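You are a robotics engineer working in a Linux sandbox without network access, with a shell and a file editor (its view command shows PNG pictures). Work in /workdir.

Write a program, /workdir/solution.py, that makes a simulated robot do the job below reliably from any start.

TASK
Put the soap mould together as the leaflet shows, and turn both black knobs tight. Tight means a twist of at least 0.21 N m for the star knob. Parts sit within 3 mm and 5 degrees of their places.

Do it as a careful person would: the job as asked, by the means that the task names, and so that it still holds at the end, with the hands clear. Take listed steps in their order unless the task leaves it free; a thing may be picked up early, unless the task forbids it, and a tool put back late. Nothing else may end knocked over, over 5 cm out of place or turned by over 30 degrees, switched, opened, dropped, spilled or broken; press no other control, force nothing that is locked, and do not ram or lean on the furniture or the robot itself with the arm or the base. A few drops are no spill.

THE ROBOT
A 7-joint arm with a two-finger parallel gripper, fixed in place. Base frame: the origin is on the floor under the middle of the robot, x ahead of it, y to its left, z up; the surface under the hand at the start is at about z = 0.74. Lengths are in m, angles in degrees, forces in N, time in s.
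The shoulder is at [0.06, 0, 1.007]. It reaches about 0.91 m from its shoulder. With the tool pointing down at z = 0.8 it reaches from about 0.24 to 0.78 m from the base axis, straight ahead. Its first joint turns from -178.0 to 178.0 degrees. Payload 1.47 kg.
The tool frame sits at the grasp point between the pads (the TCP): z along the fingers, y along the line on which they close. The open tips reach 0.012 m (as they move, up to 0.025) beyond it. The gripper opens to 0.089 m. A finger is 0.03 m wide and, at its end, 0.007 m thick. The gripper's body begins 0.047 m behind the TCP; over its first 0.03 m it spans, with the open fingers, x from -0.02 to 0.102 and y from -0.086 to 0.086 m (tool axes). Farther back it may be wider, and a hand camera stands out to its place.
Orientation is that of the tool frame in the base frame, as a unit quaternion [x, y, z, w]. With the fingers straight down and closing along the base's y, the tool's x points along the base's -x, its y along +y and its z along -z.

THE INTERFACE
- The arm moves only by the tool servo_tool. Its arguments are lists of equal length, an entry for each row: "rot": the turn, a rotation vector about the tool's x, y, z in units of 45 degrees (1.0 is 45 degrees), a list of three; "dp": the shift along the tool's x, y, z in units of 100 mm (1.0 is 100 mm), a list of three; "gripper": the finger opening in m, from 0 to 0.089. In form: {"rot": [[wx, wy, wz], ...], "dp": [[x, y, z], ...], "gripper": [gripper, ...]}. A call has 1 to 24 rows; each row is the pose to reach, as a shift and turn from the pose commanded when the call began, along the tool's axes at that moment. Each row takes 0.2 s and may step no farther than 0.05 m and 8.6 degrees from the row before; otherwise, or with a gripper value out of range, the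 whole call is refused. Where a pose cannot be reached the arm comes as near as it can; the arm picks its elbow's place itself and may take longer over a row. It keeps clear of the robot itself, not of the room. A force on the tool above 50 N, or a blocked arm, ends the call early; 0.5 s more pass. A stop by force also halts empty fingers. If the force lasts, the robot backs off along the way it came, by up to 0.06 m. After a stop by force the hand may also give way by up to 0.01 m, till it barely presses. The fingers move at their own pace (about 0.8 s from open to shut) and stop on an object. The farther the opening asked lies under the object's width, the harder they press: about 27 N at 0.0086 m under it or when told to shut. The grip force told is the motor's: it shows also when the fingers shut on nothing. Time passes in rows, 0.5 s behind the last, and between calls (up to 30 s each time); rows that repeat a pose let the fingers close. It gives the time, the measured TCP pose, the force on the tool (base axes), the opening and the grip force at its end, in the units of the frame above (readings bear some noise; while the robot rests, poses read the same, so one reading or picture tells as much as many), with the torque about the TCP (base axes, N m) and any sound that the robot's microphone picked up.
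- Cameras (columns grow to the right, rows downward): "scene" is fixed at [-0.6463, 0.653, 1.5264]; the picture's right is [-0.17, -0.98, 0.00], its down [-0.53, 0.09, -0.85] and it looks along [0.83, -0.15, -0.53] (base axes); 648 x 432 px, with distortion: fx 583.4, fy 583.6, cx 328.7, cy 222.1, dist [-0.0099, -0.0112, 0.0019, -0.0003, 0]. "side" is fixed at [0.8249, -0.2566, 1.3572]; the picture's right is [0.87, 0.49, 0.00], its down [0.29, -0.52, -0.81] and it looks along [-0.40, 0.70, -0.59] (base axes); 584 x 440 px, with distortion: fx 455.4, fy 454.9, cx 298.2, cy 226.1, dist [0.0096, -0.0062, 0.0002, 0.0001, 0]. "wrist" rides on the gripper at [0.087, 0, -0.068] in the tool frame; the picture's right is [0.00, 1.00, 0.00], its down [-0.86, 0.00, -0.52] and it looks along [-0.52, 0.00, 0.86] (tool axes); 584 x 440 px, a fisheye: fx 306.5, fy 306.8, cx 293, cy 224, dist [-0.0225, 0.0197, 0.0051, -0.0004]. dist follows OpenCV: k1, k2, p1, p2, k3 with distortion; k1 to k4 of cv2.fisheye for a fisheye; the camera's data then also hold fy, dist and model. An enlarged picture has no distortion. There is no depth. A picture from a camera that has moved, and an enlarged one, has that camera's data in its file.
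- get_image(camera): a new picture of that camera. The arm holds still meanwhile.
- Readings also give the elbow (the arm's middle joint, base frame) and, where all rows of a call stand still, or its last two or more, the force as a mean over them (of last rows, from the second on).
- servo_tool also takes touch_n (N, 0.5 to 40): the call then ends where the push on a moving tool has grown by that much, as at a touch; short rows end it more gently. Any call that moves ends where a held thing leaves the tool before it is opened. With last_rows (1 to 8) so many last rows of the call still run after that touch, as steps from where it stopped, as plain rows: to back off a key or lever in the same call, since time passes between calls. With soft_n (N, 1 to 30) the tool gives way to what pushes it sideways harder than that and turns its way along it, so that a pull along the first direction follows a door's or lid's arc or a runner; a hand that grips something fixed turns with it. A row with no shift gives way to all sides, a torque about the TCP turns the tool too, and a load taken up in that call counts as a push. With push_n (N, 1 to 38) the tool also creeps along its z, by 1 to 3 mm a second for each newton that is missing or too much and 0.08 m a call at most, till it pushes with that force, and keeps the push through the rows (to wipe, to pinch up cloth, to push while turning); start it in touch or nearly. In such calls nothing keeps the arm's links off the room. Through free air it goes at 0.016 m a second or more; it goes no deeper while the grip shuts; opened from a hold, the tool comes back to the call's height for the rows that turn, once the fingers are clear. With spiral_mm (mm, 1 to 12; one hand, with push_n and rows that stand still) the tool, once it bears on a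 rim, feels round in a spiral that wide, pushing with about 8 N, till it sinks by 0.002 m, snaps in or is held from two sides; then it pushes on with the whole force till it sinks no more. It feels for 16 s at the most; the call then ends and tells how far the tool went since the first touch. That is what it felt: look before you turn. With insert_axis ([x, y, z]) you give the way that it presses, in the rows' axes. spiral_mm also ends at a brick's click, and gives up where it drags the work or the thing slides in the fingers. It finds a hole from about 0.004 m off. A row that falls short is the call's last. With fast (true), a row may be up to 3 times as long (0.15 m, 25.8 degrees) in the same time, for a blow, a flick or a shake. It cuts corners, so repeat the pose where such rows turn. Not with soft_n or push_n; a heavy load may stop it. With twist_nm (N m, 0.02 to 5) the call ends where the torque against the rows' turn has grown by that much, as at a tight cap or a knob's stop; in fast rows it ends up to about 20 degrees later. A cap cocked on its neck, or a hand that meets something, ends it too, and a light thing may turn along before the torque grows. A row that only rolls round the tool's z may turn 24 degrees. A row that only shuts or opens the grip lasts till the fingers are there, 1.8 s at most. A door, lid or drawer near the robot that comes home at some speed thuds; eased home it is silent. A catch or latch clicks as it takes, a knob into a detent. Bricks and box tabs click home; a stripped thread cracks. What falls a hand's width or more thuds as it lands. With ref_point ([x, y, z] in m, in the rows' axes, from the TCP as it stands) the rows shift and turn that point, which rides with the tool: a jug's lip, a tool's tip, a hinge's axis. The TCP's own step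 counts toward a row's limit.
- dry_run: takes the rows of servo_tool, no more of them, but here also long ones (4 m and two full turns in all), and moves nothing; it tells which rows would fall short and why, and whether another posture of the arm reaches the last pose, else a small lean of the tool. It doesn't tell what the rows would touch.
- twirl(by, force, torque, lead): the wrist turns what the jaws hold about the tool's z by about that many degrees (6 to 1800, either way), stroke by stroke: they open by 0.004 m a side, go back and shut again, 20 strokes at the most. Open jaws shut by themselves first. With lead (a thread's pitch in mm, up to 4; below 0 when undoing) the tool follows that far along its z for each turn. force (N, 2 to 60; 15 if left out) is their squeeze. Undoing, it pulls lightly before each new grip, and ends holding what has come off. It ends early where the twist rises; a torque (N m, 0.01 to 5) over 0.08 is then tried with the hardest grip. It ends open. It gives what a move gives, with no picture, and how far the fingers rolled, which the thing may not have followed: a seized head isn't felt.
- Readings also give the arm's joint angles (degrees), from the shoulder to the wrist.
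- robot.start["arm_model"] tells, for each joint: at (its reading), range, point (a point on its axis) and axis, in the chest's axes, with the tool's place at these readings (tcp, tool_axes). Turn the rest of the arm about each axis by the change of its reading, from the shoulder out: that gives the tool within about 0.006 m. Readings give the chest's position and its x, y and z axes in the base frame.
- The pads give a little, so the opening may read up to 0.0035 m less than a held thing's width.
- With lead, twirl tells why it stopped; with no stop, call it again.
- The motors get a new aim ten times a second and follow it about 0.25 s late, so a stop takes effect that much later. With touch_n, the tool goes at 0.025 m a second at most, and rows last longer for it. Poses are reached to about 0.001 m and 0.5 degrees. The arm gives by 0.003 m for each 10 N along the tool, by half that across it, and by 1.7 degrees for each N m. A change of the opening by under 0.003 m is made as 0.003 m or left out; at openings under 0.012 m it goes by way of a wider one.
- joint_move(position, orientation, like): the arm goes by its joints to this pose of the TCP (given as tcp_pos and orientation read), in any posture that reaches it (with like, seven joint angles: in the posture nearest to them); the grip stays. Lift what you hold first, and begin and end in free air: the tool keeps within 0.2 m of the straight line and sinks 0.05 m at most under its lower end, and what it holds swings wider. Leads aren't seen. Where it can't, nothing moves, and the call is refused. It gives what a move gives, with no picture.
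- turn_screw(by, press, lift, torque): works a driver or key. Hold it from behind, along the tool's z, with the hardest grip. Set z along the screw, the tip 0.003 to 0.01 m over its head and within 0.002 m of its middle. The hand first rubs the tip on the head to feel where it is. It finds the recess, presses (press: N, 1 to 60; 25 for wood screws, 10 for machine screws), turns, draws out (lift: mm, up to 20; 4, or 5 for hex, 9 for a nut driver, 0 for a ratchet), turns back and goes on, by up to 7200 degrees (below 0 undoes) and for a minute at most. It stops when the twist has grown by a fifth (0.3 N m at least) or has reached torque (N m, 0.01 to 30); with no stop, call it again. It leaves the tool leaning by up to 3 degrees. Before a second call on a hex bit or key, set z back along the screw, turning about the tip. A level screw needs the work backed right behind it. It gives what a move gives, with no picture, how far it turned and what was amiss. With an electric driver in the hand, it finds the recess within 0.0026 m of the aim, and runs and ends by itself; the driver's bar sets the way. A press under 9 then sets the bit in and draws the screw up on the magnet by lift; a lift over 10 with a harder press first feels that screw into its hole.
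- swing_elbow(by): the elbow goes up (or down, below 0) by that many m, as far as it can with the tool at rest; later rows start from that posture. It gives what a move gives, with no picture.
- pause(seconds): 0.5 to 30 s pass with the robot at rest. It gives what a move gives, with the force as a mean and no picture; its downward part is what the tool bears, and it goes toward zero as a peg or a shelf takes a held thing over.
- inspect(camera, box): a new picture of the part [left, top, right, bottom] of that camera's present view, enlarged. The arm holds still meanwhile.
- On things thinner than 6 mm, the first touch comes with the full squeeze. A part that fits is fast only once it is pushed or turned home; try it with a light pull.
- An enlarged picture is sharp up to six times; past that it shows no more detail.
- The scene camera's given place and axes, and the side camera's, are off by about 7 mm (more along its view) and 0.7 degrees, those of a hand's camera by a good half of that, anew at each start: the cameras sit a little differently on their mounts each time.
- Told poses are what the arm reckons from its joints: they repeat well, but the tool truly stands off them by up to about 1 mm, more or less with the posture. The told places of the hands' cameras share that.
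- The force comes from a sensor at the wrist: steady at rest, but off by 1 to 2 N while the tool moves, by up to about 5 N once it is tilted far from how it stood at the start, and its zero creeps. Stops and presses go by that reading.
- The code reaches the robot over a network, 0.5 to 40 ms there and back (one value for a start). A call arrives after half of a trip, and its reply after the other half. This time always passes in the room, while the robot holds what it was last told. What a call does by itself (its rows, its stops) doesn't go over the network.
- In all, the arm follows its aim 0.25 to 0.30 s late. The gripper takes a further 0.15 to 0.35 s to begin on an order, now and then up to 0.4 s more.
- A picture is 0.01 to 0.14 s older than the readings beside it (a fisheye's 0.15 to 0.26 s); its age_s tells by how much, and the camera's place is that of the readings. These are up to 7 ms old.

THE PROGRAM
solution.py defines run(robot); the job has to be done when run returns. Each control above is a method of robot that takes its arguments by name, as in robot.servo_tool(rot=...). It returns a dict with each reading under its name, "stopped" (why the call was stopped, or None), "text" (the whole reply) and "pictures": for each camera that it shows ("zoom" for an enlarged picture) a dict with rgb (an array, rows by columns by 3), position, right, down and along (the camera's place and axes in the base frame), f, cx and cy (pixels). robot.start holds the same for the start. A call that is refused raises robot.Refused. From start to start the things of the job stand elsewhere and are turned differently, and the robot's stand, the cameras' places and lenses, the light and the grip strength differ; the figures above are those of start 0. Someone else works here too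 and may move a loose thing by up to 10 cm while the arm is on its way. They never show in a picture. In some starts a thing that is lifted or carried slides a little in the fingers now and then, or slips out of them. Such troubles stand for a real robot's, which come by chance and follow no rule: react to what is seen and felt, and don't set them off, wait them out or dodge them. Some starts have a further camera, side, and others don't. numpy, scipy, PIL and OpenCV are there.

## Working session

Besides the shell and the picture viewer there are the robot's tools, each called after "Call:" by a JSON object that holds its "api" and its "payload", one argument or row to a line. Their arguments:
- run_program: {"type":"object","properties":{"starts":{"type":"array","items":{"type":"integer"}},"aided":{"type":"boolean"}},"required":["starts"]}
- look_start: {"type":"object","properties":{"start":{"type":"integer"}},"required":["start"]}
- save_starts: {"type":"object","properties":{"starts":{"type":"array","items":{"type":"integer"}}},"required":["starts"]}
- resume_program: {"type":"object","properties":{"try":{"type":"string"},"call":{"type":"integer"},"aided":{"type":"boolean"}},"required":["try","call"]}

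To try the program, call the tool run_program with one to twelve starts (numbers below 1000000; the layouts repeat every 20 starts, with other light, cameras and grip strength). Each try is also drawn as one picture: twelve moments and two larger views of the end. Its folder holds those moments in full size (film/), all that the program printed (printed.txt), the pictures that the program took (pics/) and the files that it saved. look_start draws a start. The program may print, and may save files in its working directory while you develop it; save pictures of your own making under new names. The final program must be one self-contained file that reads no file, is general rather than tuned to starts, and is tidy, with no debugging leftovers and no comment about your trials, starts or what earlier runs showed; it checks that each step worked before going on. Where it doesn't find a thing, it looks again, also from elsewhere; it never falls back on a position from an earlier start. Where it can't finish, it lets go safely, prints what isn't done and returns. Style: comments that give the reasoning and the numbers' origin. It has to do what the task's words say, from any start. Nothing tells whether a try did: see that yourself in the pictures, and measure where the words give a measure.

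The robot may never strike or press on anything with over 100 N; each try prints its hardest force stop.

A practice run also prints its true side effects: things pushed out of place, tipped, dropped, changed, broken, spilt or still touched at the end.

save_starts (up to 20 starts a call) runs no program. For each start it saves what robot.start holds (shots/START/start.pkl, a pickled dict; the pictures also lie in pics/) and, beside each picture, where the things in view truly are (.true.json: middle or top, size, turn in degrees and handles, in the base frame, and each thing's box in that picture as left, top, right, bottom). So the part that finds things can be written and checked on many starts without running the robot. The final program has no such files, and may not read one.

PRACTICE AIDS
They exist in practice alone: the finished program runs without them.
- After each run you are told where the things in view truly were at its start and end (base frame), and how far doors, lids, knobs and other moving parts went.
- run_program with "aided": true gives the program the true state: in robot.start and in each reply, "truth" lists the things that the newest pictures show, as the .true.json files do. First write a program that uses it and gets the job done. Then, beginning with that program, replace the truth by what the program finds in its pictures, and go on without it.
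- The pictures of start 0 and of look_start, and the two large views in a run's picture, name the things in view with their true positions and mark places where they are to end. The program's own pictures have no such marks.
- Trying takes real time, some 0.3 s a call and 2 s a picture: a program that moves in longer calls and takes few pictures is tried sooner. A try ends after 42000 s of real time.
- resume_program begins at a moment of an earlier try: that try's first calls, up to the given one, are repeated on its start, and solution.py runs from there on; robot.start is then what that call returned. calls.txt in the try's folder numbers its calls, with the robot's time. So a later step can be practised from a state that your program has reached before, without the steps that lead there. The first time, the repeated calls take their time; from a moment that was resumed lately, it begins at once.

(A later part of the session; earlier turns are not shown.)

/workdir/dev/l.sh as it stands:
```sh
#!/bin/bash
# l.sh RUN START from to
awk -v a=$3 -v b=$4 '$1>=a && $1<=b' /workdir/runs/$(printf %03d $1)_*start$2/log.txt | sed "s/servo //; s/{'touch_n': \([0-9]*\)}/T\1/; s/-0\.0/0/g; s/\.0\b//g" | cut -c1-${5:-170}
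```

Call:
{"api": "run_program", "payload": {
  "starts": [20,21,22,23,24,25,26,27,28,29,30,31],
  "aided": true
}}

```text
start 20: the program ran to its end; ended at 695 s after 246 calls; force stops 0; side effects: none; picture: runs/015_start20/film.png
truly, at the start (base frame, m): soap mould plate middle [0.4, 0.4, 0.789], turned 126.0 degrees; mould side board middle [0.143, 0.705, 0.775], turned 49.0 degrees; mould end board middle [0.644, 0.305, 0.772], turned 53.0 degrees; mould divider middle [0.689, 0.271, 0.772], turned 53.0 degrees; mould side board middle [0.196, 0.659, 0.775], turned 49.0 degrees; mould end board middle [0.734, 0.238, 0.772], turned 53.0 degrees; mould divider middle [0.779, 0.204, 0.772], turned 53.0 degrees; wooden clamp bar middle [0.19, 0.56, 0.759], turned 53.0 degrees; star knob middle [0.594, 0.179, 0.754], turned -37.0 degrees; star knob middle [0.675, 0.12, 0.754], turned -37.0 degrees; first soap mould tray middle [0.2, 0.656, 0.749], turned -41.0 degrees
truly, at the end (base frame, m): soap mould plate middle [0.4, 0.4, 0.789], turned 126.0 degrees; mould side board middle [0.436, 0.428, 0.782], turned 126.0 degrees; mould end board middle [0.351, 0.468, 0.785], turned 36.0 degrees; mould divider middle [0.384, 0.423, 0.785], turned 37.0 degrees; mould side board middle [0.364, 0.374, 0.782], turned 126.0 degrees; mould end board middle [0.45, 0.334, 0.785], turned 36.0 degrees; mould divider middle [0.416, 0.379, 0.785], turned 36.0 degrees; wooden clamp bar middle [0.4, 0.4, 0.82], turned 126.0 degrees; star knob middle [0.334, 0.491, 0.836], turned 21.0 degrees; star knob middle [0.466, 0.31, 0.836], turned 11.0 degrees; first soap mould tray middle [0.2, 0.656, 0.749], turned -41.0 degrees; soap mould leaflet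 middle [0.675, 0.648, 0.873], turned -47.0 degrees

start 21: the program ran to its end; ended at 741 s after 263 calls; force stops 0; side effects: none; picture: runs/015_start21/film.png
truly, at the start (base frame, m): soap mould plate middle [0.457, 0.417, 0.789], turned -123.0 degrees; mould side board middle [0.186, 0.64, 0.775], turned 38.0 degrees; mould end board middle [0.613, 0.214, 0.772], turned 51.0 degrees; mould divider middle [0.656, 0.178, 0.772], turned 51.0 degrees; mould side board middle [0.229, 0.585, 0.775], turned 38.0 degrees; mould end board middle [0.7, 0.143, 0.772], turned 51.0 degrees; mould divider middle [0.743, 0.107, 0.772], turned 51.0 degrees; wooden clamp bar middle [0.126, 0.679, 0.747], turned -143.0 degrees; star knob middle [0.558, 0.091, 0.754], turned -39.0 degrees; star knob middle [0.635, 0.028, 0.754], turned -39.0 degrees; first soap mould tray middle [0.232, 0.581, 0.749], turned -52.0 degrees
truly, at the end (base frame, m): soap mould plate middle [0.457, 0.417, 0.789], turned -123.0 degrees; mould side board middle [0.42, 0.442, 0.782], turned 57.0 degrees; mould end board middle [0.503, 0.487, 0.785], turned -34.0 degrees; mould divider middle [0.472, 0.44, 0.785], turned -33.0 degrees; mould side board middle [0.495, 0.392, 0.782], turned 57.0 degrees; mould end board middle [0.411, 0.348, 0.785], turned -33.0 degrees; mould divider middle [0.442, 0.394, 0.785], turned 146.0 degrees; wooden clamp bar middle [0.457, 0.417, 0.82], turned 57.0 degrees; star knob middle [0.518, 0.511, 0.836], turned 3.0 degrees; star knob middle [0.395, 0.324, 0.836], turned 3.0 degrees; soap mould leaflet middle [0.716, 0.588, 0.873], turned -45.0 degrees; first soap mould tray middle [0.232, 0.581, 0.749], turned -52.0 degrees
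truly, parts that move: gift box lid turns from 0 (shut) to 115 (open) degrees: 110 at the start, 110 to 110 on the way, 110 at the end

start 22: the program ran to its end; ended at 701 s after 247 calls; force stops 0; side effects: none; picture: runs/015_start22/film.png
truly, at the start (base frame, m): soap mould plate middle [0.352, 0.515, 0.789], turned -44.0 degrees; mould side board middle [0.078, 0.752, 0.775], turned 48.0 degrees; mould end board middle [0.505, 0.356, 0.772], turned 43.0 degrees; mould divider middle [0.543, 0.315, 0.772], turned 43.0 degrees; mould side board middle [0.13, 0.705, 0.775], turned 48.0 degrees; mould end board middle [0.581, 0.274, 0.772], turned 43.0 degrees; mould divider middle [0.619, 0.233, 0.772], turned 43.0 degrees; wooden clamp bar middle [0.186, 0.655, 0.759], turned 48.0 degrees; star knob middle [0.434, 0.241, 0.754], turned -47.0 degrees; star knob middle [0.502, 0.168, 0.754], turned -47.0 degrees
truly, at the end (base frame, m): soap mould plate middle [0.352, 0.515, 0.789], turned -44.0 degrees; mould side board middle [0.383, 0.548, 0.782], turned 136.0 degrees; mould end board middle [0.292, 0.573, 0.785], turned 46.0 degrees; mould divider middle [0.372, 0.496, 0.785], turned 46.0 degrees; mould side board middle [0.32, 0.483, 0.782], turned 136.0 degrees; mould end board middle [0.412, 0.457, 0.785], turned 46.0 degrees; mould divider middle [0.332, 0.535, 0.785], turned 46.0 degrees; wooden clamp bar middle [0.352, 0.516, 0.82], turned 136.0 degrees; star knob middle [0.271, 0.593, 0.836], turned -32.0 degrees; star knob middle [0.432, 0.437, 0.836], turned -36.0 degrees; first soap mould tray middle [0.134, 0.702, 0.749], turned -42.0 degrees; soap mould leaflet middle [0.594, 0.697, 0.873], turned -52.0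 degrees

start 23: the program ran to its end; ended at 697 s after 247 calls; force stops 0; side effects: none; picture: runs/015_start23/film.png
truly, at the start (base frame, m): soap mould plate middle [0.489, -0.061, 0.789], turned -169.0 degrees; mould side board middle [0.48, 0.37, 0.775], turned 0.0 degrees; mould end board middle [0.53, -0.21, 0.772], turned 0.0 degrees; mould divider middle [0.53, -0.266, 0.772], turned 0.0 degrees; mould side board middle [0.48, 0.3, 0.775], turned 0.0 degrees; mould end board middle [0.53, -0.322, 0.772], turned 0.0 degrees; mould divider middle [0.53, -0.378, 0.772], turned 0.0 degrees; wooden clamp bar middle [0.387, 0.165, 0.758], turned -148.0 degrees; star knob middle [0.4, -0.245, 0.754], turned -90.0 degrees; star knob middle [0.4, -0.345, 0.754], turned -90.0 degrees; first soap mould tray middle [0.48, 0.295, 0.749], turned -90.0 degrees
truly, at the end (base frame, m): soap mould plate middle [0.489, -0.062, 0.789], turned -169.0 degrees; mould side board middle [0.481, -0.018, 0.782], turned 10.0 degrees; mould end board middle [0.57, -0.047, 0.785], turned -79.0 degrees; mould divider middle [0.462, -0.067, 0.785], turned -79.0 degrees; mould side board middle [0.497, -0.106, 0.782], turned 11.0 degrees; mould end board middle [0.407, -0.077, 0.785], turned -79.0 degrees; mould divider middle [0.517, -0.057, 0.785], turned -79.0 degrees; wooden clamp bar middle [0.488, -0.063, 0.82], turned -169.0 degrees; star knob middle [0.379, -0.082, 0.836], turned -34.0 degrees; star knob middle [0.599, -0.041, 0.836], turned -38.0 degrees; soap mould leaflet middle [0.78, 0.0, 0.873], turned -90.0 degrees; second soap mould tray middle [0.48, -0.295, 0.749], turned -90.0 degrees; first soap mould tray middle [0.48, 0.295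, 0.749], turned -90.0 degrees

start 24: the program ran to its end; ended at 726 s after 245 calls; force stops 0; side effects: none; picture: runs/015_start24/film.png
truly, at the start (base frame, m): soap mould plate middle [0.441, 0.36, 0.789], turned -153.0 degrees; mould side board middle [0.141, 0.586, 0.775], turned 54.0 degrees; mould end board middle [0.619, 0.185, 0.772], turned 34.0 degrees; mould divider middle [0.65, 0.138, 0.772], turned 34.0 degrees; mould side board middle [0.198, 0.545, 0.775], turned 54.0 degrees; mould end board middle [0.681, 0.091, 0.772], turned 34.0 degrees; mould divider middle [0.712, 0.045, 0.772], turned 34.0 degrees; wooden clamp bar middle [0.253, 0.44, 0.759], turned -121.0 degrees; star knob middle [0.53, 0.083, 0.754], turned -56.0 degrees; star knob middle [0.585, 0.0, 0.754], turned -56.0 degrees; second soap mould tray middle [0.624, 0.086, 0.749], turned -56.0 degrees
truly, at the end (base frame, m): soap mould plate middle [0.441, 0.361, 0.789], turned -153.0 degrees; mould side board middle [0.462, 0.321, 0.782], turned 27.0 degrees; mould end board middle [0.514, 0.4, 0.785], turned 118.0 degrees; mould divider middle [0.416, 0.349, 0.785], turned 117.0 degrees; mould side board middle [0.42, 0.401, 0.782], turned 27.0 degrees; mould end board middle [0.367, 0.323, 0.785], turned 117.0 degrees; mould divider middle [0.465, 0.374, 0.785], turned 117.0 degrees; wooden clamp bar middle [0.441, 0.36, 0.82], turned -153.0 degrees; star knob middle [0.54, 0.412, 0.836], turned -93.0 degrees; star knob middle [0.342, 0.309, 0.836], turned -27.0 degrees; soap mould leaflet middle [0.683, 0.537, 0.873], turned -36.0 degrees; second soap mould tray middle [0.624, 0.086, 0.749], turned -56.0 degrees; first soap mould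 tray middle [0.202, 0.542, 0.749], turned -36.0 degrees
truly, parts that move: gift box lid turns from 0 (shut) to 115 (open) degrees: 110 at the start, 110 to 110 on the way, 110 at the end

start 25: the program ran to its end; ended at 683 s after 240 calls; force stops 0; side effects: none; picture: runs/015_start25/film.png
truly, at the start (base frame, m): soap mould plate middle [0.46, 0.387, 0.789], turned -110.0 degrees; mould side board middle [0.156, 0.633, 0.775], turned 42.0 degrees; mould end board middle [0.589, 0.26, 0.772], turned 43.0 degrees; mould divider middle [0.627, 0.22, 0.772], turned 43.0 degrees; mould side board middle [0.203, 0.581, 0.775], turned 42.0 degrees; mould end board middle [0.666, 0.179, 0.772], turned 43.0 degrees; mould divider middle [0.704, 0.138, 0.772], turned 43.0 degrees; wooden clamp bar middle [0.253, 0.526, 0.759], turned 42.0 degrees; star knob middle [0.518, 0.146, 0.754], turned -47.0 degrees; star knob middle [0.587, 0.073, 0.754], turned -47.0 degrees; first soap mould tray middle [0.206, 0.578, 0.749], turned -48.0 degrees
truly, at the end (base frame, m): soap mould plate middle [0.459, 0.387, 0.789], turned -110.0 degrees; mould side board middle [0.502, 0.372, 0.782], turned 70.0 degrees; mould end board middle [0.488, 0.465, 0.785], turned -20.0 degrees; mould divider middle [0.47, 0.413, 0.785], turned -20.0 degrees; mould side board middle [0.418, 0.403, 0.782], turned 70.0 degrees; mould end board middle [0.432, 0.309, 0.785], turned -20.0 degrees; mould divider middle [0.451, 0.361, 0.785], turned -20.0 degrees; wooden clamp bar middle [0.46, 0.387, 0.82], turned 70.0 degrees; star knob middle [0.421, 0.282, 0.836], turned -91.0 degrees; star knob middle [0.498, 0.492, 0.836], turned 27.0 degrees; soap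 mould leaflet middle [0.7, 0.593, 0.873], turned -53.0 degrees; first soap mould tray middle [0.206, 0.578, 0.749], turned -48.0 degrees; second soap mould tray middle [0.611, 0.164, 0.749], turned -47.0 degrees

start 26: the program ran to its end; ended at 880 s after 324 calls; force stops 0; side effects: none; picture: runs/015_start26/film.png
truly, at the start (base frame, m): soap mould plate middle [0.504, 0.382, 0.789], turned 16.0 degrees; mould side board middle [0.239, 0.673, 0.775], turned 32.0 degrees; mould end board middle [0.703, 0.221, 0.772], turned 49.0 degrees; mould divider middle [0.745, 0.184, 0.772], turned 49.0 degrees; mould side board middle [0.276, 0.614, 0.775], turned 32.0 degrees; mould end board middle [0.787, 0.147, 0.772], turned 49.0 degrees; mould divider middle [0.83, 0.111, 0.772], turned 49.0 degrees; wooden clamp bar middle [0.315, 0.55, 0.759], turned 32.0 degrees; star knob middle [0.644, 0.1, 0.754], turned -41.0 degrees; star knob middle [0.719, 0.034, 0.754], turned -41.0 degrees
truly, at the end (base frame, m): soap mould plate middle [0.504, 0.382, 0.789], turned 16.0 degrees; mould side board middle [0.517, 0.339, 0.782], turned 16.0 degrees; mould end board middle [0.584, 0.405, 0.785], turned 106.0 degrees; mould divider middle [0.531, 0.389, 0.785], turned 106.0 degrees; mould side board middle [0.491, 0.425, 0.782], turned 16.0 degrees; mould end board middle [0.424, 0.359, 0.785], turned 106.0 degrees; mould divider middle [0.478, 0.375, 0.785], turned -74.0 degrees; wooden clamp bar middle [0.504, 0.382, 0.82], turned 16.0 degrees; star knob middle [0.612, 0.413, 0.836], turned -34.0 degrees; star knob middle [0.396, 0.351, 0.836], turned 24.0 degrees; soap mould leaflet middle [0.77, 0.521, 0.873], turned -47.0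 degrees; second soap mould tray middle [0.734, 0.127, 0.749], turned -41.0 degrees; first soap mould tray middle [0.278, 0.61, 0.749], turned -58.0 degrees

start 27: the program ran to its end; ended at 700 s after 242 calls; force stops 0; side effects: none; picture: runs/015_start27/film.png
truly, at the start (base frame, m): soap mould plate middle [0.32, 0.399, 0.789], turned -95.0 degrees; mould side board middle [0.073, 0.729, 0.775], turned 36.0 degrees; mould end board middle [0.495, 0.249, 0.772], turned 45.0 degrees; mould divider middle [0.534, 0.21, 0.772], turned 45.0 degrees; mould side board middle [0.114, 0.673, 0.775], turned 36.0 degrees; mould end board middle [0.574, 0.17, 0.772], turned 45.0 degrees; mould divider middle [0.614, 0.131, 0.772], turned 45.0 degrees; wooden clamp bar middle [0.115, 0.569, 0.759], turned 28.0 degrees; star knob middle [0.428, 0.133, 0.754], turned -45.0 degrees; star knob middle [0.499, 0.062, 0.754], turned -45.0 degrees; first soap mould tray middle [0.117, 0.669, 0.749], turned -54.0 degrees
truly, at the end (base frame, m): soap mould plate middle [0.32, 0.399, 0.789], turned -95.0 degrees; mould side board middle [0.275, 0.403, 0.782], turned 85.0 degrees; mould end board middle [0.312, 0.316, 0.785], turned -5.0 degrees; mould divider middle [0.318, 0.371, 0.785], turned -5.0 degrees; mould side board middle [0.365, 0.395, 0.782], turned 85.0 degrees; mould end board middle [0.328, 0.481, 0.785], turned -5.0 degrees; mould divider middle [0.323, 0.427, 0.785], turned -5.0 degrees; wooden clamp bar middle [0.32, 0.399, 0.82], turned 85.0 degrees; star knob middle [0.33, 0.51, 0.836], turned -13.0 degrees; star knob middle [0.309, 0.287, 0.836], turned -20.0 degrees; soap mould leaflet middle [0.62, 0.523, 0.873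], turned -37.0 degrees; first soap mould tray middle [0.117, 0.669, 0.749], turned -54.0 degrees; second soap mould tray middle [0.52, 0.154, 0.749], turned -45.0 degrees
truly, parts that move: gift box lid turns from 0 (shut) to 115 (open) degrees: 110 at the start, 110 to 110 on the way, 110 at the end

start 28: the program ran to its end; ended at 747 s after 247 calls; force stops 0; side effects: none; picture: runs/015_start28/film.png
truly, at the start (base frame, m): soap mould plate middle [0.506, 0.037, 0.789], turned -7.0 degrees; mould side board middle [0.516, 0.375, 0.775], turned 2.0 degrees; mould end board middle [0.493, -0.244, 0.772], turned 19.0 degrees; mould divider middle [0.511, -0.296, 0.772], turned 19.0 degrees; mould side board middle [0.518, 0.305, 0.775], turned 2.0 degrees; mould end board middle [0.529, -0.349, 0.772], turned 19.0 degrees; mould divider middle [0.548, -0.402, 0.772], turned 19.0 degrees; wooden clamp bar middle [0.485, 0.183, 0.759], turned -169.0 degrees; star knob middle [0.381, -0.319, 0.754], turned -71.0 degrees; star knob middle [0.414, -0.414, 0.754], turned -71.0 degrees; second soap mould tray middle [0.473, -0.34, 0.749], turned -71.0 degrees
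truly, at the end (base frame, m): soap mould plate middle [0.505, 0.036, 0.789], turned -6.0 degrees; mould side board middle [0.501, -0.008, 0.782], turned -6.0 degrees; mould end board middle [0.589, 0.028, 0.785], turned 84.0 degrees; mould divider middle [0.479, 0.04, 0.785], turned 84.0 degrees; mould side board middle [0.511, 0.082, 0.782], turned -6.0 degrees; mould end board middle [0.424, 0.046, 0.785], turned 84.0 degrees; mould divider middle [0.534, 0.034, 0.785], turned 84.0 degrees; wooden clamp bar middle [0.505, 0.037, 0.82], turned 174.0 degrees; star knob middle [0.394, 0.049, 0.836], turned -51.0 degrees; star knob middle [0.617, 0.024, 0.836], turned -46.0 degrees; first soap mould tray middle [0.518, 0.3, 0.749], turned -88.0 degrees; soap mould leaflet middle [0.813, 0.025, 0.873], turned -91.0 degrees; second soap mould tray middle [0.473, -0.34, 0.749], turned -71.0 degrees

start 29: the program ran to its end; ended at 708 s after 239 calls; force stops 0; side effects: none; picture: runs/015_start29/film.png
truly, at the start (base frame, m): soap mould plate middle [0.404, 0.264, 0.789], turned 0.0 degrees; mould side board middle [0.183, 0.615, 0.775], turned 37.0 degrees; mould end board middle [0.622, 0.151, 0.772], turned 52.0 degrees; mould divider middle [0.666, 0.117, 0.772], turned 52.0 degrees; mould side board middle [0.225, 0.559, 0.775], turned 37.0 degrees; mould end board middle [0.71, 0.083, 0.772], turned 52.0 degrees; mould divider middle [0.755, 0.049, 0.772], turned 52.0 degrees; wooden clamp bar middle [0.27, 0.499, 0.759], turned 37.0 degrees; star knob middle [0.57, 0.027, 0.754], turned -38.0 degrees; star knob middle [0.649, -0.034, 0.754], turned -38.0 degrees; second soap mould tray middle [0.658, 0.06, 0.749], turned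 -38.0 degrees
truly, at the end (base frame, m): soap mould plate middle [0.403, 0.265, 0.789], turned 0.0 degrees; mould side board middle [0.403, 0.31, 0.782], turned 0.0 degrees; mould end board middle [0.486, 0.266, 0.785], turned 90.0 degrees; mould divider middle [0.375, 0.265, 0.785], turned 91.0 degrees; mould side board middle [0.404, 0.22, 0.782], turned 0.0 degrees; mould end board middle [0.32, 0.265, 0.785], turned 91.0 degrees; mould divider middle [0.43, 0.266, 0.785], turned 91.0 degrees; wooden clamp bar middle [0.403, 0.265, 0.82], turned 0.0 degrees; star knob middle [0.515, 0.265, 0.836], turned 16.0 degrees; star knob middle [0.291, 0.264, 0.836], turned 14.0 degrees; soap mould leaflet middle [0.723, 0.463, 0.873], turned -35.0 degrees; second soap mould tray middle [0.659, 0.06, 0.749], turned -38.0 degrees

start 30: the program ran to its end; ended at 776 s after 273 calls; force stops 0; side effects: none; picture: runs/015_start30/film.png
truly, at the start (base frame, m): soap mould plate middle [0.531, 0.077, 0.789], turned -5.0 degrees; mould side board middle [0.438, 0.405, 0.775], turned 3.0 degrees; mould end board middle [0.487, -0.147, 0.772], turned 19.0 degrees; mould divider middle [0.505, -0.2, 0.772], turned 19.0 degrees; mould side board middle [0.442, 0.335, 0.775], turned 3.0 degrees; mould end board middle [0.523, -0.253, 0.772], turned 19.0 degrees; mould divider middle [0.541, -0.306, 0.772], turned 19.0 degrees; wooden clamp bar middle [0.515, 0.233, 0.758], turned -16.0 degrees; star knob middle [0.375, -0.222, 0.754], turned -71.0 degrees; star knob middle [0.407, -0.317, 0.754], turned -71.0 degrees; second soap mould tray middle [0.467, -0.244, 0.749], turned -71.0 degrees; soap mould leaflet middle [0.782, 0.167,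 0.873], turned -88.0 degrees
truly, at the end (base frame, m): soap mould plate middle [0.531, 0.077, 0.789], turned -5.0 degrees; mould side board middle [0.528, 0.032, 0.782], turned -5.0 degrees; mould end board middle [0.449, 0.084, 0.785], turned 85.0 degrees; mould divider middle [0.505, 0.08, 0.785], turned 85.0 degrees; mould side board middle [0.535, 0.122, 0.782], turned -5.0 degrees; mould end board middle [0.615, 0.071, 0.785], turned 85.0 degrees; mould divider middle [0.558, 0.075, 0.785], turned 85.0 degrees; wooden clamp bar middle [0.531, 0.077, 0.82], turned -5.0 degrees; star knob middle [0.642, 0.068, 0.836], turned -57.0 degrees; star knob middle [0.419, 0.086, 0.836], turned -57.0 degrees; first soap mould tray middle [0.442, 0.33, 0.749], turned -87.0 degrees; soap mould leaflet middle [0.782, 0.167, 0.873], turned -88.0 degrees; second soap mould tray middle [0.467, -0.244, 0.749], turned -71.0 degrees

start 31: the program ran to its end; ended at 992 s after 386 calls; force stops 0; side effects: none; picture: runs/015_start31/film.png
truly, at the start (base frame, m): soap mould plate middle [0.513, -0.015, 0.789], turned 140.0 degrees; mould side board middle [0.474, 0.39, 0.775], turned -14.0 degrees; mould end board middle [0.53, -0.231, 0.772], turned 3.0 degrees; mould divider middle [0.533, -0.287, 0.772], turned 3.0 degrees; mould side board middle [0.456, 0.322, 0.775], turned -14.0 degrees; mould end board middle [0.536, -0.343, 0.772], turned 3.0 degrees; mould divider middle [0.539, -0.399, 0.772], turned 3.0 degrees; wooden clamp bar middle [0.427, 0.207, 0.759], turned 157.0 degrees; star knob middle [0.402, -0.274, 0.754], turned -87.0 degrees; star knob middle [0.407, -0.373, 0.754], turned -87.0 degrees; first soap mould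 tray middle [0.455, 0.318, 0.749], turned -104.0 degrees
truly, at the end (base frame, m): soap mould plate middle [0.513, -0.015, 0.789], turned 140.0 degrees; mould side board middle [0.543, 0.019, 0.782], turned -40.0 degrees; mould end board middle [0.578, -0.068, 0.785], turned 50.0 degrees; mould divider middle [0.449, -0.156, 0.75], turned 101.0 degrees; mould side board middle [0.485, -0.05, 0.782], turned -40.0 degrees; mould end board middle [0.451, 0.038, 0.785], turned 50.0 degrees; mould divider middle [0.493, 0.002, 0.785], turned 50.0 degrees; wooden clamp bar middle [0.514, -0.015, 0.82], turned 140.0 degrees; star knob middle [0.599, -0.087, 0.836], turned -28.0 degrees; star knob middle [0.427, 0.056, 0.836], turned -24.0 degrees; first soap mould tray middle [0.455, 0.318, 0.749], turned -104.0 degrees; soap mould leaflet middle [0.824, 0.051, 0.873], turned -74.0 degrees; second soap mould tray middle [0.484, -0.319, 0.749], turned -87.0 degrees
truly, parts that move: gift box lid turns from 0 (shut) to 115 (open) degrees: 110 at the start, 110 to 110 on the way, 110 at the end
```

```bash
cd /workdir; python3 dev/sum.py 15 12 | cut -c1-180
```

```text
015_start20 DONE puts 111111131 low: take:knob=0.0@212
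   SLIDE 72   fit held<take end board 0.96 n92 d [0.1 -0.4 -2.1 0.3 -0.7 -0.5] @ [733.6 236.6 794.3
   212 PRINT Trouble with the knob: it is no longer where it was.
015_start21 DONE puts 111111311 low:
   166 PRINT Trouble with the clamp bar: the hand met something beside it.
015_start22 DONE puts 5111111131 low:
   SLIDE 28   fit held<hover side board 0.93 n172 d [-0.6 -0.6 -4.6 0.2 -0.5 0.1] @ [383.1 546.0 89
   38 PRINT PUT False calls 5 [0.7 0.6 -2.9]
   SLIDE 40   fit held<hover side board 0.91 n179 d [-1.0 -0.5 -4.8 0.2 1.6 0.1] @ [382.3 547.6 796
015_start23 DONE puts 131111333 low:
015_start24 DONE puts 131111333 low:
   SLIDE 164   fit held<hover clamp bar 0.98 n193 d [0.4 -0.0 -4.1 0.0 -3.6 0.5] @ [440.8 359.6 899
   SLIDE 166   fit held<hover clamp bar 0.98 n194 d [0.2 -0.1 -4.0 0.0 -3.7 0.5] @ [440.2 360.9 851
015_start25 DONE puts 131111131 low:
015_start26 DONE puts 331115555551131 low: chec:moul=0.7@186 chec:side=0.0@184 chec:end =0.22@184 chec:divi=0.13@188
   SLIDE 27   fit held<take side board 0.98 n172 d [0.1 0.0 -0.2 -0.2 -4.1 0.3] @ [238.9 674.0 799.
   SLIDE 29   fit held<hover side board 0.98 n175 d [-2.1 -0.1 -4.8 0.1 -5.3 0.3] @ [513.5 339.3 89
   SLIDE 31   fit held<hover side board 0.96 n175 d [-1.9 -0.1 -4.6 -0.0 -5.4 0.3] @ [515.9 340.1 7
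   SLIDE 75   fit held<take end board 0.96 n84 d [-0.2 -0.1 -2.3 -0.3 -0.6 0.0] @ [786.4 147.3 794.
   SLIDE 145   fit held<hover divider 0.98 n98 d [-0.1 -0.2 -3.9 -0.0 -1.9 0.2] @ [531.2 392.4 898.
   SLIDE 147   fit held<hover divider 0.98 n98 d [-0.1 -0.1 -3.8 0.0 -1.9 0.2] @ [531.1 391.0 845.5
   153 PRINT PUT False calls 5 [0.9 1.1 -2.0]
   SLIDE 155   fit held<hover divider 0.98 n98 d [-0.1 -0.2 -3.5 0.0 -1.6 0.2] @ [531.2 390.6 853.0
   SLIDE 157   fit held<hover divider 0.98 n98 d [-0.1 -0.2 -3.7 -0.0 -1.6 0.2] @ [531.0 390.5 846.
   163 PRINT PUT False calls 5 [0.5 1.0 -2.3]
   SLIDE 165   fit held<hover divider 0.98 n96 d [-0.2 -0.2 -3.6 -0.0 -1.2 0.2] @ [530.0 390.0 852.
   SLIDE 167   fit held<hover divider 0.98 n96 d [-0.3 -0.2 -3.7 -0.0 -1.2 0.2] @ [530.0 389.7 846.
015_start27 DONE puts 311111133 low:
015_start28 DONE puts 331311313 low:
015_start29 DONE puts 311111111 low:
015_start30 DONE puts 5311111113 low: chec:moul=0.71@272 chec:end =0.2@87
   SLIDE 30   fit held<hover side board 0.76 n167 d [-2.4 0.5 -4.9 -0.0 1.1 0.1] @ [533.9 121.4 893
   SLIDE 32   fit held<hover side board 0.75 n179 d [-2.3 0.4 -4.8 -0.0 1.2 0.2] @ [534.9 121.7 792
   38 PRINT PUT False calls 5 [2.9 -0.3 -7.2]
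   SLIDE 40   fit held<hover side board 0.94 n198 d [-1.2 0.3 -8.3 -0.0 0.2 0.3] @ [536.8 121.1 794
   83 M insert servo 15  t140 [520.4 -112.1 925.3] F [-0.1 0.3 -0.2] Tz0.0 w0.0 g22 j-8/-41 !! stopped in row 5: the held thing left the tool; the commanded pose is now the measure
   83 PRINT Trouble with the end board: it slipped out of the fingers.
   SLIDE 128   fit held<take end board 0.98 n99 d [-0.1 0.2 4.5 -0.0 -4.0 0.1] @ [552.8 -125.5 801.
   SLIDE 130   fit held<hover end board 0.98 n98 d [-0.2 0.1 4.3 -0.1 -4.1 0.2] @ [448.0 81.7 906.8
   SLIDE 132   fit held<hover end board 0.89 n92 d [0.2 0.0 5.7 -0.1 -3.6 0.2] @ [449.1 84.0 847.4]
015_start31 DONE puts 1311115113 low: hove:moul=0.67@258 chec:moul=0.71@271 chec:side=0.0@233 chec:end =0.25@233 sear:divi=0.59@173 chec:divi=0.0@233 sear:knob=0.69@306 take:knob=0
   SLIDE 118   fit held<take divider 0.97 n81 d [0.2 -0.0 -10.8 0.1 0.0 0.5] @ [531.9 -287.4 786.6]
   119 M insert servo 14  t198 [539.6 -242.4 924.8] F [-0.3 -0.7 -0.6] Tz0.0 w0.0 g16 j-10/-41 !! stopped in row 5: the held thing left the tool; the commanded pose is now the meas
   119 PRINT Trouble with the divider: it slipped out of the fingers.
   191 M stand_up servo 24  t340 [542.0 -193.7 1024.5] F [0.4 -0.7 -0.6] Tz-0.02 w6.1 g2 j-4/-87 !! heard: thud | stopped in row 20: the held thing left the tool; the commanded pos
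   191 PRINT Trouble with the divider: it slipped out of the fingers.
   223 M stand_up servo 24  t409 [412.8 164.5 1024.6] F [-0.1 -0.6 -0.3] Tz-0.09 w55.1 g19 j-87/-45 !! out of reach, approached as far as the arm can: row 6 (row 6: joint 1 at its 
   225 M stand_up servo 24  t411 [411.5 165.0 1025.4] F [-0.2 -0.7 -0.1] Tz-0.08 w55.1 g20 j-89/-47 !! out of reach, approached as far as the arm can: row 2 (row 2: joint 1 at its 
   225 PRINT Trouble with the divider: the arm was held up on its way.
   SLIDE 254   fit held<hover divider 0.83 n81 d [2.3 0.0 -12.1 0.1 1.3 0.4] @ [493.0 4.2 891.1] 51
   SLIDE 256   fit held<hover divider 0.93 n94 d [2.3 -0.2 -2.4 0.1 11.6 0.7] @ [492.1 1.5 855.1] 5
   SLIDE 258   fit held<hover divider 0.86 n99 d [1.4 -0.2 -3.6 0.1 9.8 0.7] @ [492.5 1.0 844.8] 51
   SLIDE 260   fit held<hover divider 0.88 n99 d [1.4 -0.2 -3.5 0.1 9.7 0.7] @ [492.7 1.2 846.0] 51
```

```bash
cd /workdir && dev/l.sh 15 31 117 310 200 | grep -E 'TRUE|PRINT|fit (search_at|take|held|shows_seated<check div)|!!' | grep -v -E 'TOUCH|t-shirt' | cut -c1-175
```

```text
118   fit held<take divider 0.97 n81 d [0.2 0 -10.8 0.1 0 0.5] @ [531.9 -287.4 786.6] 4.3
119 M insert 14  t198 [539.6 -242.4 924.8] F [-0.3 -0.7 -0.6] Tz0 w0 g16 j-10/-41 !! stopped in row 5: the held thing left the tool; the commanded pose is now the measured one
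119 PRINT Trouble with the divider: it slipped out of the fingers.
124   TRUE mould divider [565 -359 761] 11 96
126   fit search_at<search divider 0.87 n234 d [-0.8 0.3 -2.5 0.6 0 0.1] @ [539.4 -399 771.7] 3.9
128   fit take divider 0.99 n153 d [-1 -0.3 1 1 -0.2 -0.1] @ [538.5 -399.3 772.7] 3.8
130   fit take divider 0.98 n153 d [-0.3 0.3 -0.2 0.2 0.1 0] @ [538.2 -399.1 772.5] 3.8
135   fit held<take divider 0.98 n95 d [0.7 -0.3 -0.4 0.2 -0.2 0.8] @ [539.1 -399.1 797.7] 4.5
137   fit held<hover divider 0.98 n95 d [0.7 -0.3 -0.4 0.1 0.1 0.7] @ [534.7 -31.7 902.1] 50.7
139   fit held<hover divider 0.97 n95 d [0.4 -0.4 -0.8 0 0.3 0.7] @ [532.7 -33.6 844.8] 51.2
141 PRINT PUT True calls 1 [-0.3 0.6 -0.3]
146   TRUE mould divider [535 -33 785] 50 0
146   fit shows_seated<check divider 0.97 n132 d [-0.1 0.1 -0.3 -0.1 -0.2 0] @ [534.6 -33.1 784.7] -129
169   TRUE gift box lid [340 817 977] None None
173   fit search_at<search divider 0.59 n282 d [1.6 -1.9 2.8 -18.3 4.6 20.9] @ [561.7 -356.2 780.5] 15.4
175   fit search_at<search divider 0.80 n282 d [22.3 11.7 -1.4 9.3 -0.6 -2.8] @ [564.8 -358.1 760.9] 11.5
183   fit take<stand_up divider 0.83 n245 d [-0.5 0.7 1 2.1 0.1 0.3] @ [564.6 -359.2 761.6] 11.5
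185   fit take<stand_up divider 0.87 n235 d [0.4 -0.5 -0.1 -0.4 0 0] @ [564.9 -358.9 761.1] 11.6
190   fit held<take divider 0.91 n201 d [-1.1 -0.6 0.2 0 0.3 -0.3] @ [564.2 -358.9 785.1] 11.8
191 M stand_up 24  t340 [542 -193.7 1024.5] F [0.4 -0.7 -0.6] Tz02 w6.1 g2 j-4/-87 !! heard: thud | stopped in row 20: the held thing left the tool; the commanded pose is now 
191 PRINT Trouble with the divider: it slipped out of the fingers.
195   TRUE mould divider [450 -156 750] 100 89
195   fit shows_seated<check divider 0.91 n126 d [-0.8 -0.1 -0.7 0 0.1 0.3] @ [533.9 -30.3 784.4] -128.9
195   fit shows_seated<check divider 0.32 n116 d [-0.1 1 -0.5 -0.2 0 0] @ [491.3 3.5 784.7] -129.1
197   fit shows_seated<check divider 0.13 n118 d [0 0.3 -0.1 -0.1 0.1 0.2] @ [491.7 1.8 784.7] -128.9
199   fit shows_seated<check divider 0.31 n96 d [-0.4 -0.1 -0.2 0 0 0] @ [491.7 2.4 784.3] -129.1
201   fit shows_seated<check divider 0.31 n116 d [0.3 -1.7 0.7 0.2 0 0] @ [489.7 3.1 785.4] -129
205   fit search_at<search divider 0.91 n282 d [-0.4 -0.8 -0.3 -0.3 0.2 0.5] @ [449.6 -157.1 749.6] -78.8
213   fit take<stand_up divider 0.81 n235 d [-1.5 -0.4 0.5 0.4 -0.2 0.2] @ [448.9 -155.7 749.1] -78.9
215   fit take<stand_up divider 0.91 n235 d [0.4 0.1 0 0.3 0 -0.2] @ [448.9 -156.1 749.2] -79
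220   fit held<take divider 0.89 n204 d [-0.6 0 0.4 0 0 0] @ [448.3 -155.8 774.2] -79
223 M stand_up 24  t409 [412.8 164.5 1024.6] F [-0.1 -0.6 -0.3] Tz09 w55.1 g19 j-87/-45 !! out of reach, approached as far as the arm can: row 6 (row 6: joint 1 at its end (1 
224 M stand_up swing 0 {'by': 0.3} t410 [412.8 164.4 1024.5] F [-0.3 -0.6 0] Tz07 w55.1 g19 j-89/-47 !! out of reach, approached as far as the arm can: row 1
225 M stand_up 24  t411 [411.5 165 1025.4] F [-0.2 -0.7 -0.1] Tz08 w55.1 g20 j-89/-47 !! out of reach, approached as far as the arm can: row 2 (row 2: joint 1 at its end (1 is
225 PRINT Trouble with the divider: the arm was held up on its way.
229 PRINT PUT True calls 1 [-0.3 -1.3 -0.3]
233   fit shows_seated<check divider 0.00 n0 d [0 0 0 0 0 0] @ [532.1 -31.6 784.8] -128.9
233   fit shows_seated<check divider 0.24 n22 d [0.1 -0.1 0 0 0 0] @ [488.8 3.2 785] -129
235   fit shows_seated<check divider 0.88 n124 d [-0.3 -0.2 0.2 -0.2 -0.1 0.2] @ [534.5 -32.4 784.8] -129
235   fit shows_seated<check divider 0.16 n119 d [-0.1 0.2 -0.1 0 0 0.1] @ [491.6 2.1 784.6] -129.1
237   fit shows_seated<check divider 0.18 n96 d [0 -0.2 0 0 0 0] @ [491.5 2.3 784.5] -129.1
239   fit shows_seated<check divider 0.20 n121 d [1 0.4 -0.7 -0.1 0 0.2] @ [491.3 1.2 784] -128.9
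243   fit search_at<search divider 0.74 n190 d [-3.4 -10.5 -8.7 3.2 -5 1.8] @ [530.9 -20.2 805.7] 53.6
245   fit take divider 0.85 n78 d [-12 -12.2 -12.5 -6.9 -8.6 -2.2] @ [533.4 -34.7 790.5] 50.9
247   fit take divider 0.81 n55 d [-1.9 -1 -4 -2.2 1.3 0.8] @ [533.7 -35.8 786.1] 51.6
252   fit held<take divider 0.73 n82 d [0.1 -0.3 0.6 0 1.1 0.5] @ [534 -35.9 811.3] 52.1
254   fit held<hover divider 0.83 n81 d [2.3 0 -12.1 0.1 1.3 0.4] @ [493 4.2 891.1] 51.2
256   fit held<hover divider 0.93 n94 d [2.3 -0.2 -2.4 0.1 11.6 0.7] @ [492.1 1.5 855.1] 51.1
258   fit held<hover divider 0.86 n99 d [1.4 -0.2 -3.6 0.1 9.8 0.7] @ [492.5 1 844.8] 51
260   fit held<hover divider 0.88 n99 d [1.4 -0.2 -3.5 0.1 9.7 0.7] @ [492.7 1.2 846] 51
266 PRINT PUT True calls 5 [-0.3 0.3 -2]
271   TRUE mould divider [493 2 785] 50 0
271   fit shows_seated<check divider 0.96 n132 d [-0.2 -0.1 -0.4 0.1 -0.4 0] @ [493 2.1 784.6] -129.2
273   fit search_at<search clamp bar 0.98 n224 d [0.2 0.1 0.8 1.2 0.4 0] @ [427.6 205.6 758.4] 157.2
275   fit take clamp bar 0.95 n224 d [1.6 0.2 -0.3 0.7 0.7 0] @ [426.1 206 758.1] 157.3
277   fit take clamp bar 0.97 n224 d [-0.3 0 0.2 0 0.1 0] @ [426.4 205.9 758.3] 157.3
282   fit held<take clamp bar 0.97 n158 d [0.2 0.6 0.8 0 0.2 0.8] @ [426 205.5 784.4] 158.2
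284   fit held<hover clamp bar 0.97 n158 d [0.1 0.7 0.9 0 0 0.8] @ [513.6 -16 905.8] 140.8
286   fit held<hover clamp bar 0.97 n157 d [0.2 0.7 1 0 0.1 0.8] @ [512.6 -16.3 852.7] 140.8
288 PRINT PUT True calls 1 [0.1 -0.3 -0.2]
293   TRUE wooden clamp bar [514 -15 820] 140 0
296   fit search_at<search knob 0.98 n100 d [1 -0.9 -0.7 0 0 -0.7] @ [400.3 -274.3 753.6] 4
299   fit take knob 0.98 n100 d [0.5 1 0.4 0 0 0] @ [400.7 -273.3 754] 3.9
301   TRUE star knob [449 -320 754] -96 0
302   fit take knob 0.00 n100 d [0 0 0 0 0 0] @ [400.7 -273.3 754] 3.9
302 PRINT Trouble with the knob: it is no longer where it was.
305   TRUE star knob [461 -332 754] -95 0
306   fit search_at<search knob 0.69 n100 d [-0.6 1.1 -1 19.8 2.7 -0.2] @ [404.1 -351.8 817.6] 5.9
309   fit take knob 0.74 n100 d [-1 17.2 -0.9 -53.2 -0.8 1.8] @ [401.5 -335.7 823.4] 7.7
```

View /workdir/runs/015_start31/film.png

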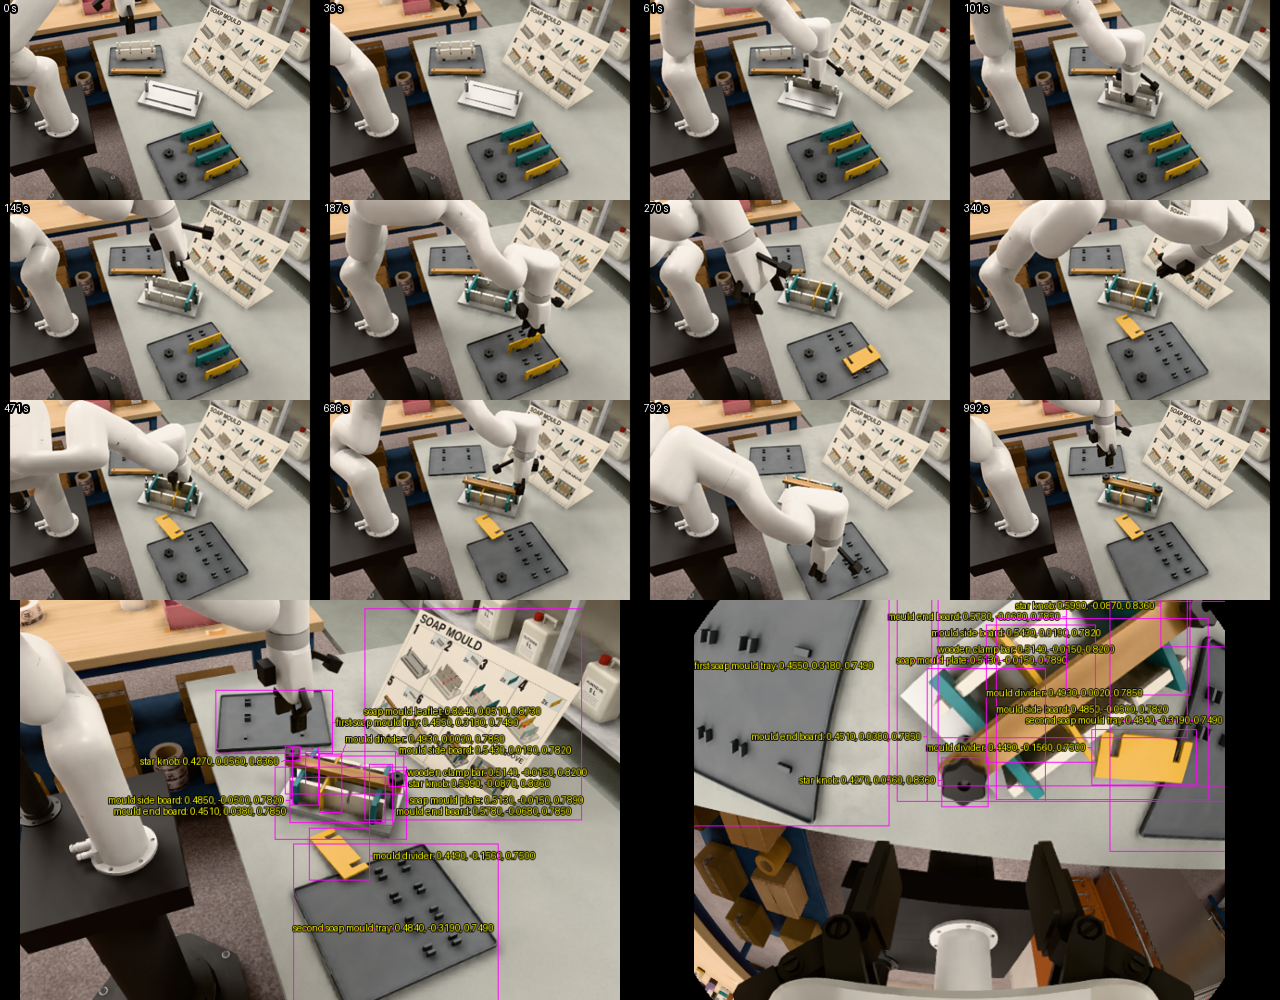

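```bash
cd /workdir; dev/l.sh 15 26 145 166 200 | cut -c1-150; echo ...;  dev/l.sh 15 26 167 245 200 | grep -E 'TRUE|PRINT|shows_seated<check div|search_at<search div'| cut -c1-150; echo; dev/l.sh 15 22 30 44 | cut -c1-150
```

```text
145   fit held<hover divider 0.98 n98 d [-0.1 -0.2 -3.9 0 -1.9 0.2] @ [531.2 392.4 898.5] 105.8
145   fit track<hover mould 0.85 n1564 d [-0.2 -0.9 0.1 0 0 0] @ [504.1 382.6 757.5] 16
146 M hover<insert 7  t253 [529.7 395.3 870.6] F [-0.3 0.4 -0.3] Tz01 w4.8 g26 j26/-63 
147   fit held<hover divider 0.98 n98 d [-0.1 -0.1 -3.8 0 -1.9 0.2] @ [531.1 391 845.5] 105.8
147   fit track<hover mould 0.87 n1444 d [-0.1 0.3 0.6 0 0 0] @ [503.9 382.8 758.1] 16
148 M hover<insert 2  t254 [530.1 395.1 868.7] F [-0.1 0.2 -0.3] Tz01 w4.8 g26 j26/-63 
149 M lower<_lower 23 T5 t259 [528.6 394.7 813.3] F [-0.2 0.5 0.1] Tz0 w4.8 g26 j24/-62 !! stopped in row 23: TOUCH
150 M lower<_lower 15  t263 [529.9 395.5 813.1] F [-0.3 -0.6 3.1] Tz01 w4.8 g26 j24/-62 
151 M lower<_lower 2 T8 t264 [530.1 395.7 813] F [-3.5 -2.2 8.3] Tz0.02 w4.8 g26 j24/-62 
152 M lower<_lower 15  t267 [530.1 395.8 813] F [-3.9 -2.9 8.5] Tz01 w4.8 g27 j24/-62 
153 M lower<_lower 1 T12 t268 [530.1 395.8 813] F [-3.8 -2.7 8.5] Tz02 w4.8 g27 j24/-62 
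153 PRINT PUT False calls 5 [0.9 1.1 -2]
154 M insert 14  t272 [529.6 395 878] F [-0.4 0.2 -0.5] Tz01 w4.8 g27 j26/-63 
155   fit held<hover divider 0.98 n98 d [-0.1 -0.2 -3.5 0 -1.6 0.2] @ [531.2 390.6 853] 106.2
155   fit track<hover mould 0.83 n1471 d [0.1 -0.3 -0.2 0 0 0] @ [504 382.5 757.8] 16.1
156 M hover<insert 3  t274 [529.4 394.7 871.6] F [-0.4 0.3 -0.6] Tz01 w4.8 g26 j26/-64 
157   fit held<hover divider 0.98 n98 d [-0.1 -0.2 -3.7 0 -1.6 0.2] @ [531 390.5 846.1] 106.2
157   fit track<hover mould 0.81 n1453 d [-0.2 0 0 0 0 0] @ [503.8 382.5 757.8] 16.1
158 M hover<insert 2  t276 [529.8 394.6 867.9] F [-0.4 0.4 -0.5] Tz01 w4.8 g26 j26/-63 
159 M lower<_lower 23 T5 t281 [529.4 394.4 813.1] F [-0.5 0.1 0.7] Tz01 w4.8 g27 j24/-62 !! stopped in row 23: TOUCH
160 M lower<_lower 15  t285 [530 394.7 812.9] F [-0.1 -0.5 2.6] Tz04 w4.8 g26 j24/-62 
161 M lower<_lower 2 T8 t286 [530 394.8 812.9] F [-0.5 -0.4 7] Tz01 w4.8 g27 j25/-62 
162 M lower<_lower 15  t289 [530.1 394.9 812.9] F [-0.9 -0.7 7.3] Tz03 w4.8 g26 j25/-63 
163 M lower<_lower 1 T12 t290 [530.1 394.9 812.9] F [-1 -0.8 7.3] Tz04 w4.8 g27 j25/-63 
163 PRINT PUT False calls 5 [0.5 1 -2.3]
164 M insert 14  t294 [529.1 394.3 878.1] F [-0.5 0.2 -0.4] Tz02 w4.8 g26 j27/-64 
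165   fit held<hover divider 0.98 n96 d [-0.2 -0.2 -3.6 0 -1.2 0.2] @ [530 390 852.8] 106.2
165   fit track<hover mould 0.78 n1472 d [-0.5 -0.1 0 0 0 0.1] @ [503.4 382.2 757.8] 16.1
166 M hover<insert 3  t296 [528.6 394.1 871.5] F [-0.3 0.2 -0.6] Tz01 w4.8 g26 j27/-64 
...
173 PRINT PUT False calls 5 [0.7 1.1 -2]
174 PRINT Trouble with the divider: it would not go in.
180 PRINT PUT False calls 5 [2.2 0.9 -8.3]
184   fit shows_seated<check divider 0.21 n6 d [0.3 -0.2 0 0 0 0] @ [476.5 374.5 785.6] 106.2
184   fit shows_seated<check divider 0.21 n6 d [-0.5 0.3 0 0 0 -0.1] @ [529.4 389 785.4] 106
186   fit shows_seated<check divider 0.95 n109 d [0 0.1 -0.9 0 -0.1 -0.1] @ [476.9 374.2 784.8] 106
186   fit shows_seated<check divider 0.24 n133 d [1 -0.2 0.4 0 0.1 -0.1] @ [530.1 390.7 786] 106.1
188   fit shows_seated<check divider 0.13 n121 d [0.1 0.6 -0.1 -0.1 0.1 0.3] @ [529.6 390.1 785.1] 106.4
190   fit shows_seated<check divider 0.26 n119 d [-0.3 -0.4 0.1 0 0.1 -0.5] @ [530.7 389.6 785] 105.7
194   fit search_at<search divider 0.91 n236 d [-0.8 1.1 -0.4 0.7 0.1 0] @ [745 184.4 771.7] 49.5
213 PRINT PUT False calls 5 [1.1 1 -3.5]
223 PRINT PUT False calls 5 [0.3 1.4 -2.8]
229 PRINT PUT True calls 1 [-0.3 0.1 -0.8]
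234   TRUE mould divider [530 389 785] 106 0
234   fit shows_seated<check divider 0.95 n132 d [-0.6 0.4 0.2 0.6 0 0.4] @ [530.2 389.3 785] 106.5

30   fit held<hover side board 0.83 n180 d [-1.3 -0.5 -1.7 0.1 1.7 0] @ [383.4 545.6 797] 135.7
30   fit track<hover mould 0.96 n350 d [-0.3 -0.4 0.2 0 0 -0.1] @ [352.3 514.8 757.5] 136
31 M hover<insert 3  t56 [383.1 546.6 819.2] F [-1 1.1 -0.8] Tz0 w10 g28 j15/-93 
32   fit held<hover side board 0.89 n178 d [-1.4 -0.5 -1.8 0.1 1.7 0] @ [383.8 546.6 793.8] 135.9
32   fit track<hover mould 0.95 n349 d [0 0.2 -0.1 0 0 0] @ [352.2 514.7 757.4] 136
33 M hover<insert 2  t58 [383.1 546.5 816] F [-0.9 0.9 -0.7] Tz0 w10 g28 j15/-94 
34 M lower<_lower 8 T5 t59 [383.8 546.9 813] F [-0.9 0.8 0.6] Tz01 w10 g28 j14/-93 !! stopped in row 6: TOUCH
35 M lower<_lower 15  t63 [383.4 546.4 810.2] F [-0.9 0.8 -0.4] Tz0 w10 g28 j15/-93 
36 M lower<_lower 5 T8 t64 [383.2 546.7 810.2] F [-1.2 0.9 0.7] Tz02 w10 g28 j15/-93 !! stopped in row 5: TOUCH
37 M lower<_lower 15  t68 [383.7 547 810.1] F [-1.4 -1.5 7.5] Tz02 w10 g28 j15/-93 
38 M lower<_lower 1 T12 t69 [383.7 547 810.1] F [-1.8 -2.2 8.9] Tz04 w10 g28 j15/-93 
38 PRINT PUT False calls 5 [0.7 0.6 -2.9]
39 M insert 6  t71 [382 546.6 824.7] F [-1.3 0.7 -0.6] Tz03 w10 g28 j16/-93 
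40   fit held<hover side board 0.91 n179 d [-1 -0.5 -4.8 0.2 1.6 0.1] @ [382.3 547.6 796.2] 136.1
40   fit track<hover mould 0.94 n370 d [0.1 -0.4 -0.2 0 0 0] @ [352.4 515 757.2] 136
41 M hover<insert 2  t72 [383.1 546.5 819] F [-1.3 0.9 -0.8] Tz01 w10 g28 j16/-93 
42 M lower<_lower 8 T5 t74 [383.4 546.9 810.1] F [-1.4 1 0.6] Tz01 w10 g27 j16/-93 !! stopped in row 8: TOUCH
42 PRINT PUT True calls 1 [0.2 0.1 -0.1]
43 M insert 1  t75 [383.4 546.9 810.1] F [-1.4 0.9 0.5] Tz03 w10 g28 j16/-93 
44 M insert 3  t77 [383.4 546.9 810.1] F [-1.6 0.9 0.3] Tz02 w14.3 g0 j16/-93 
```

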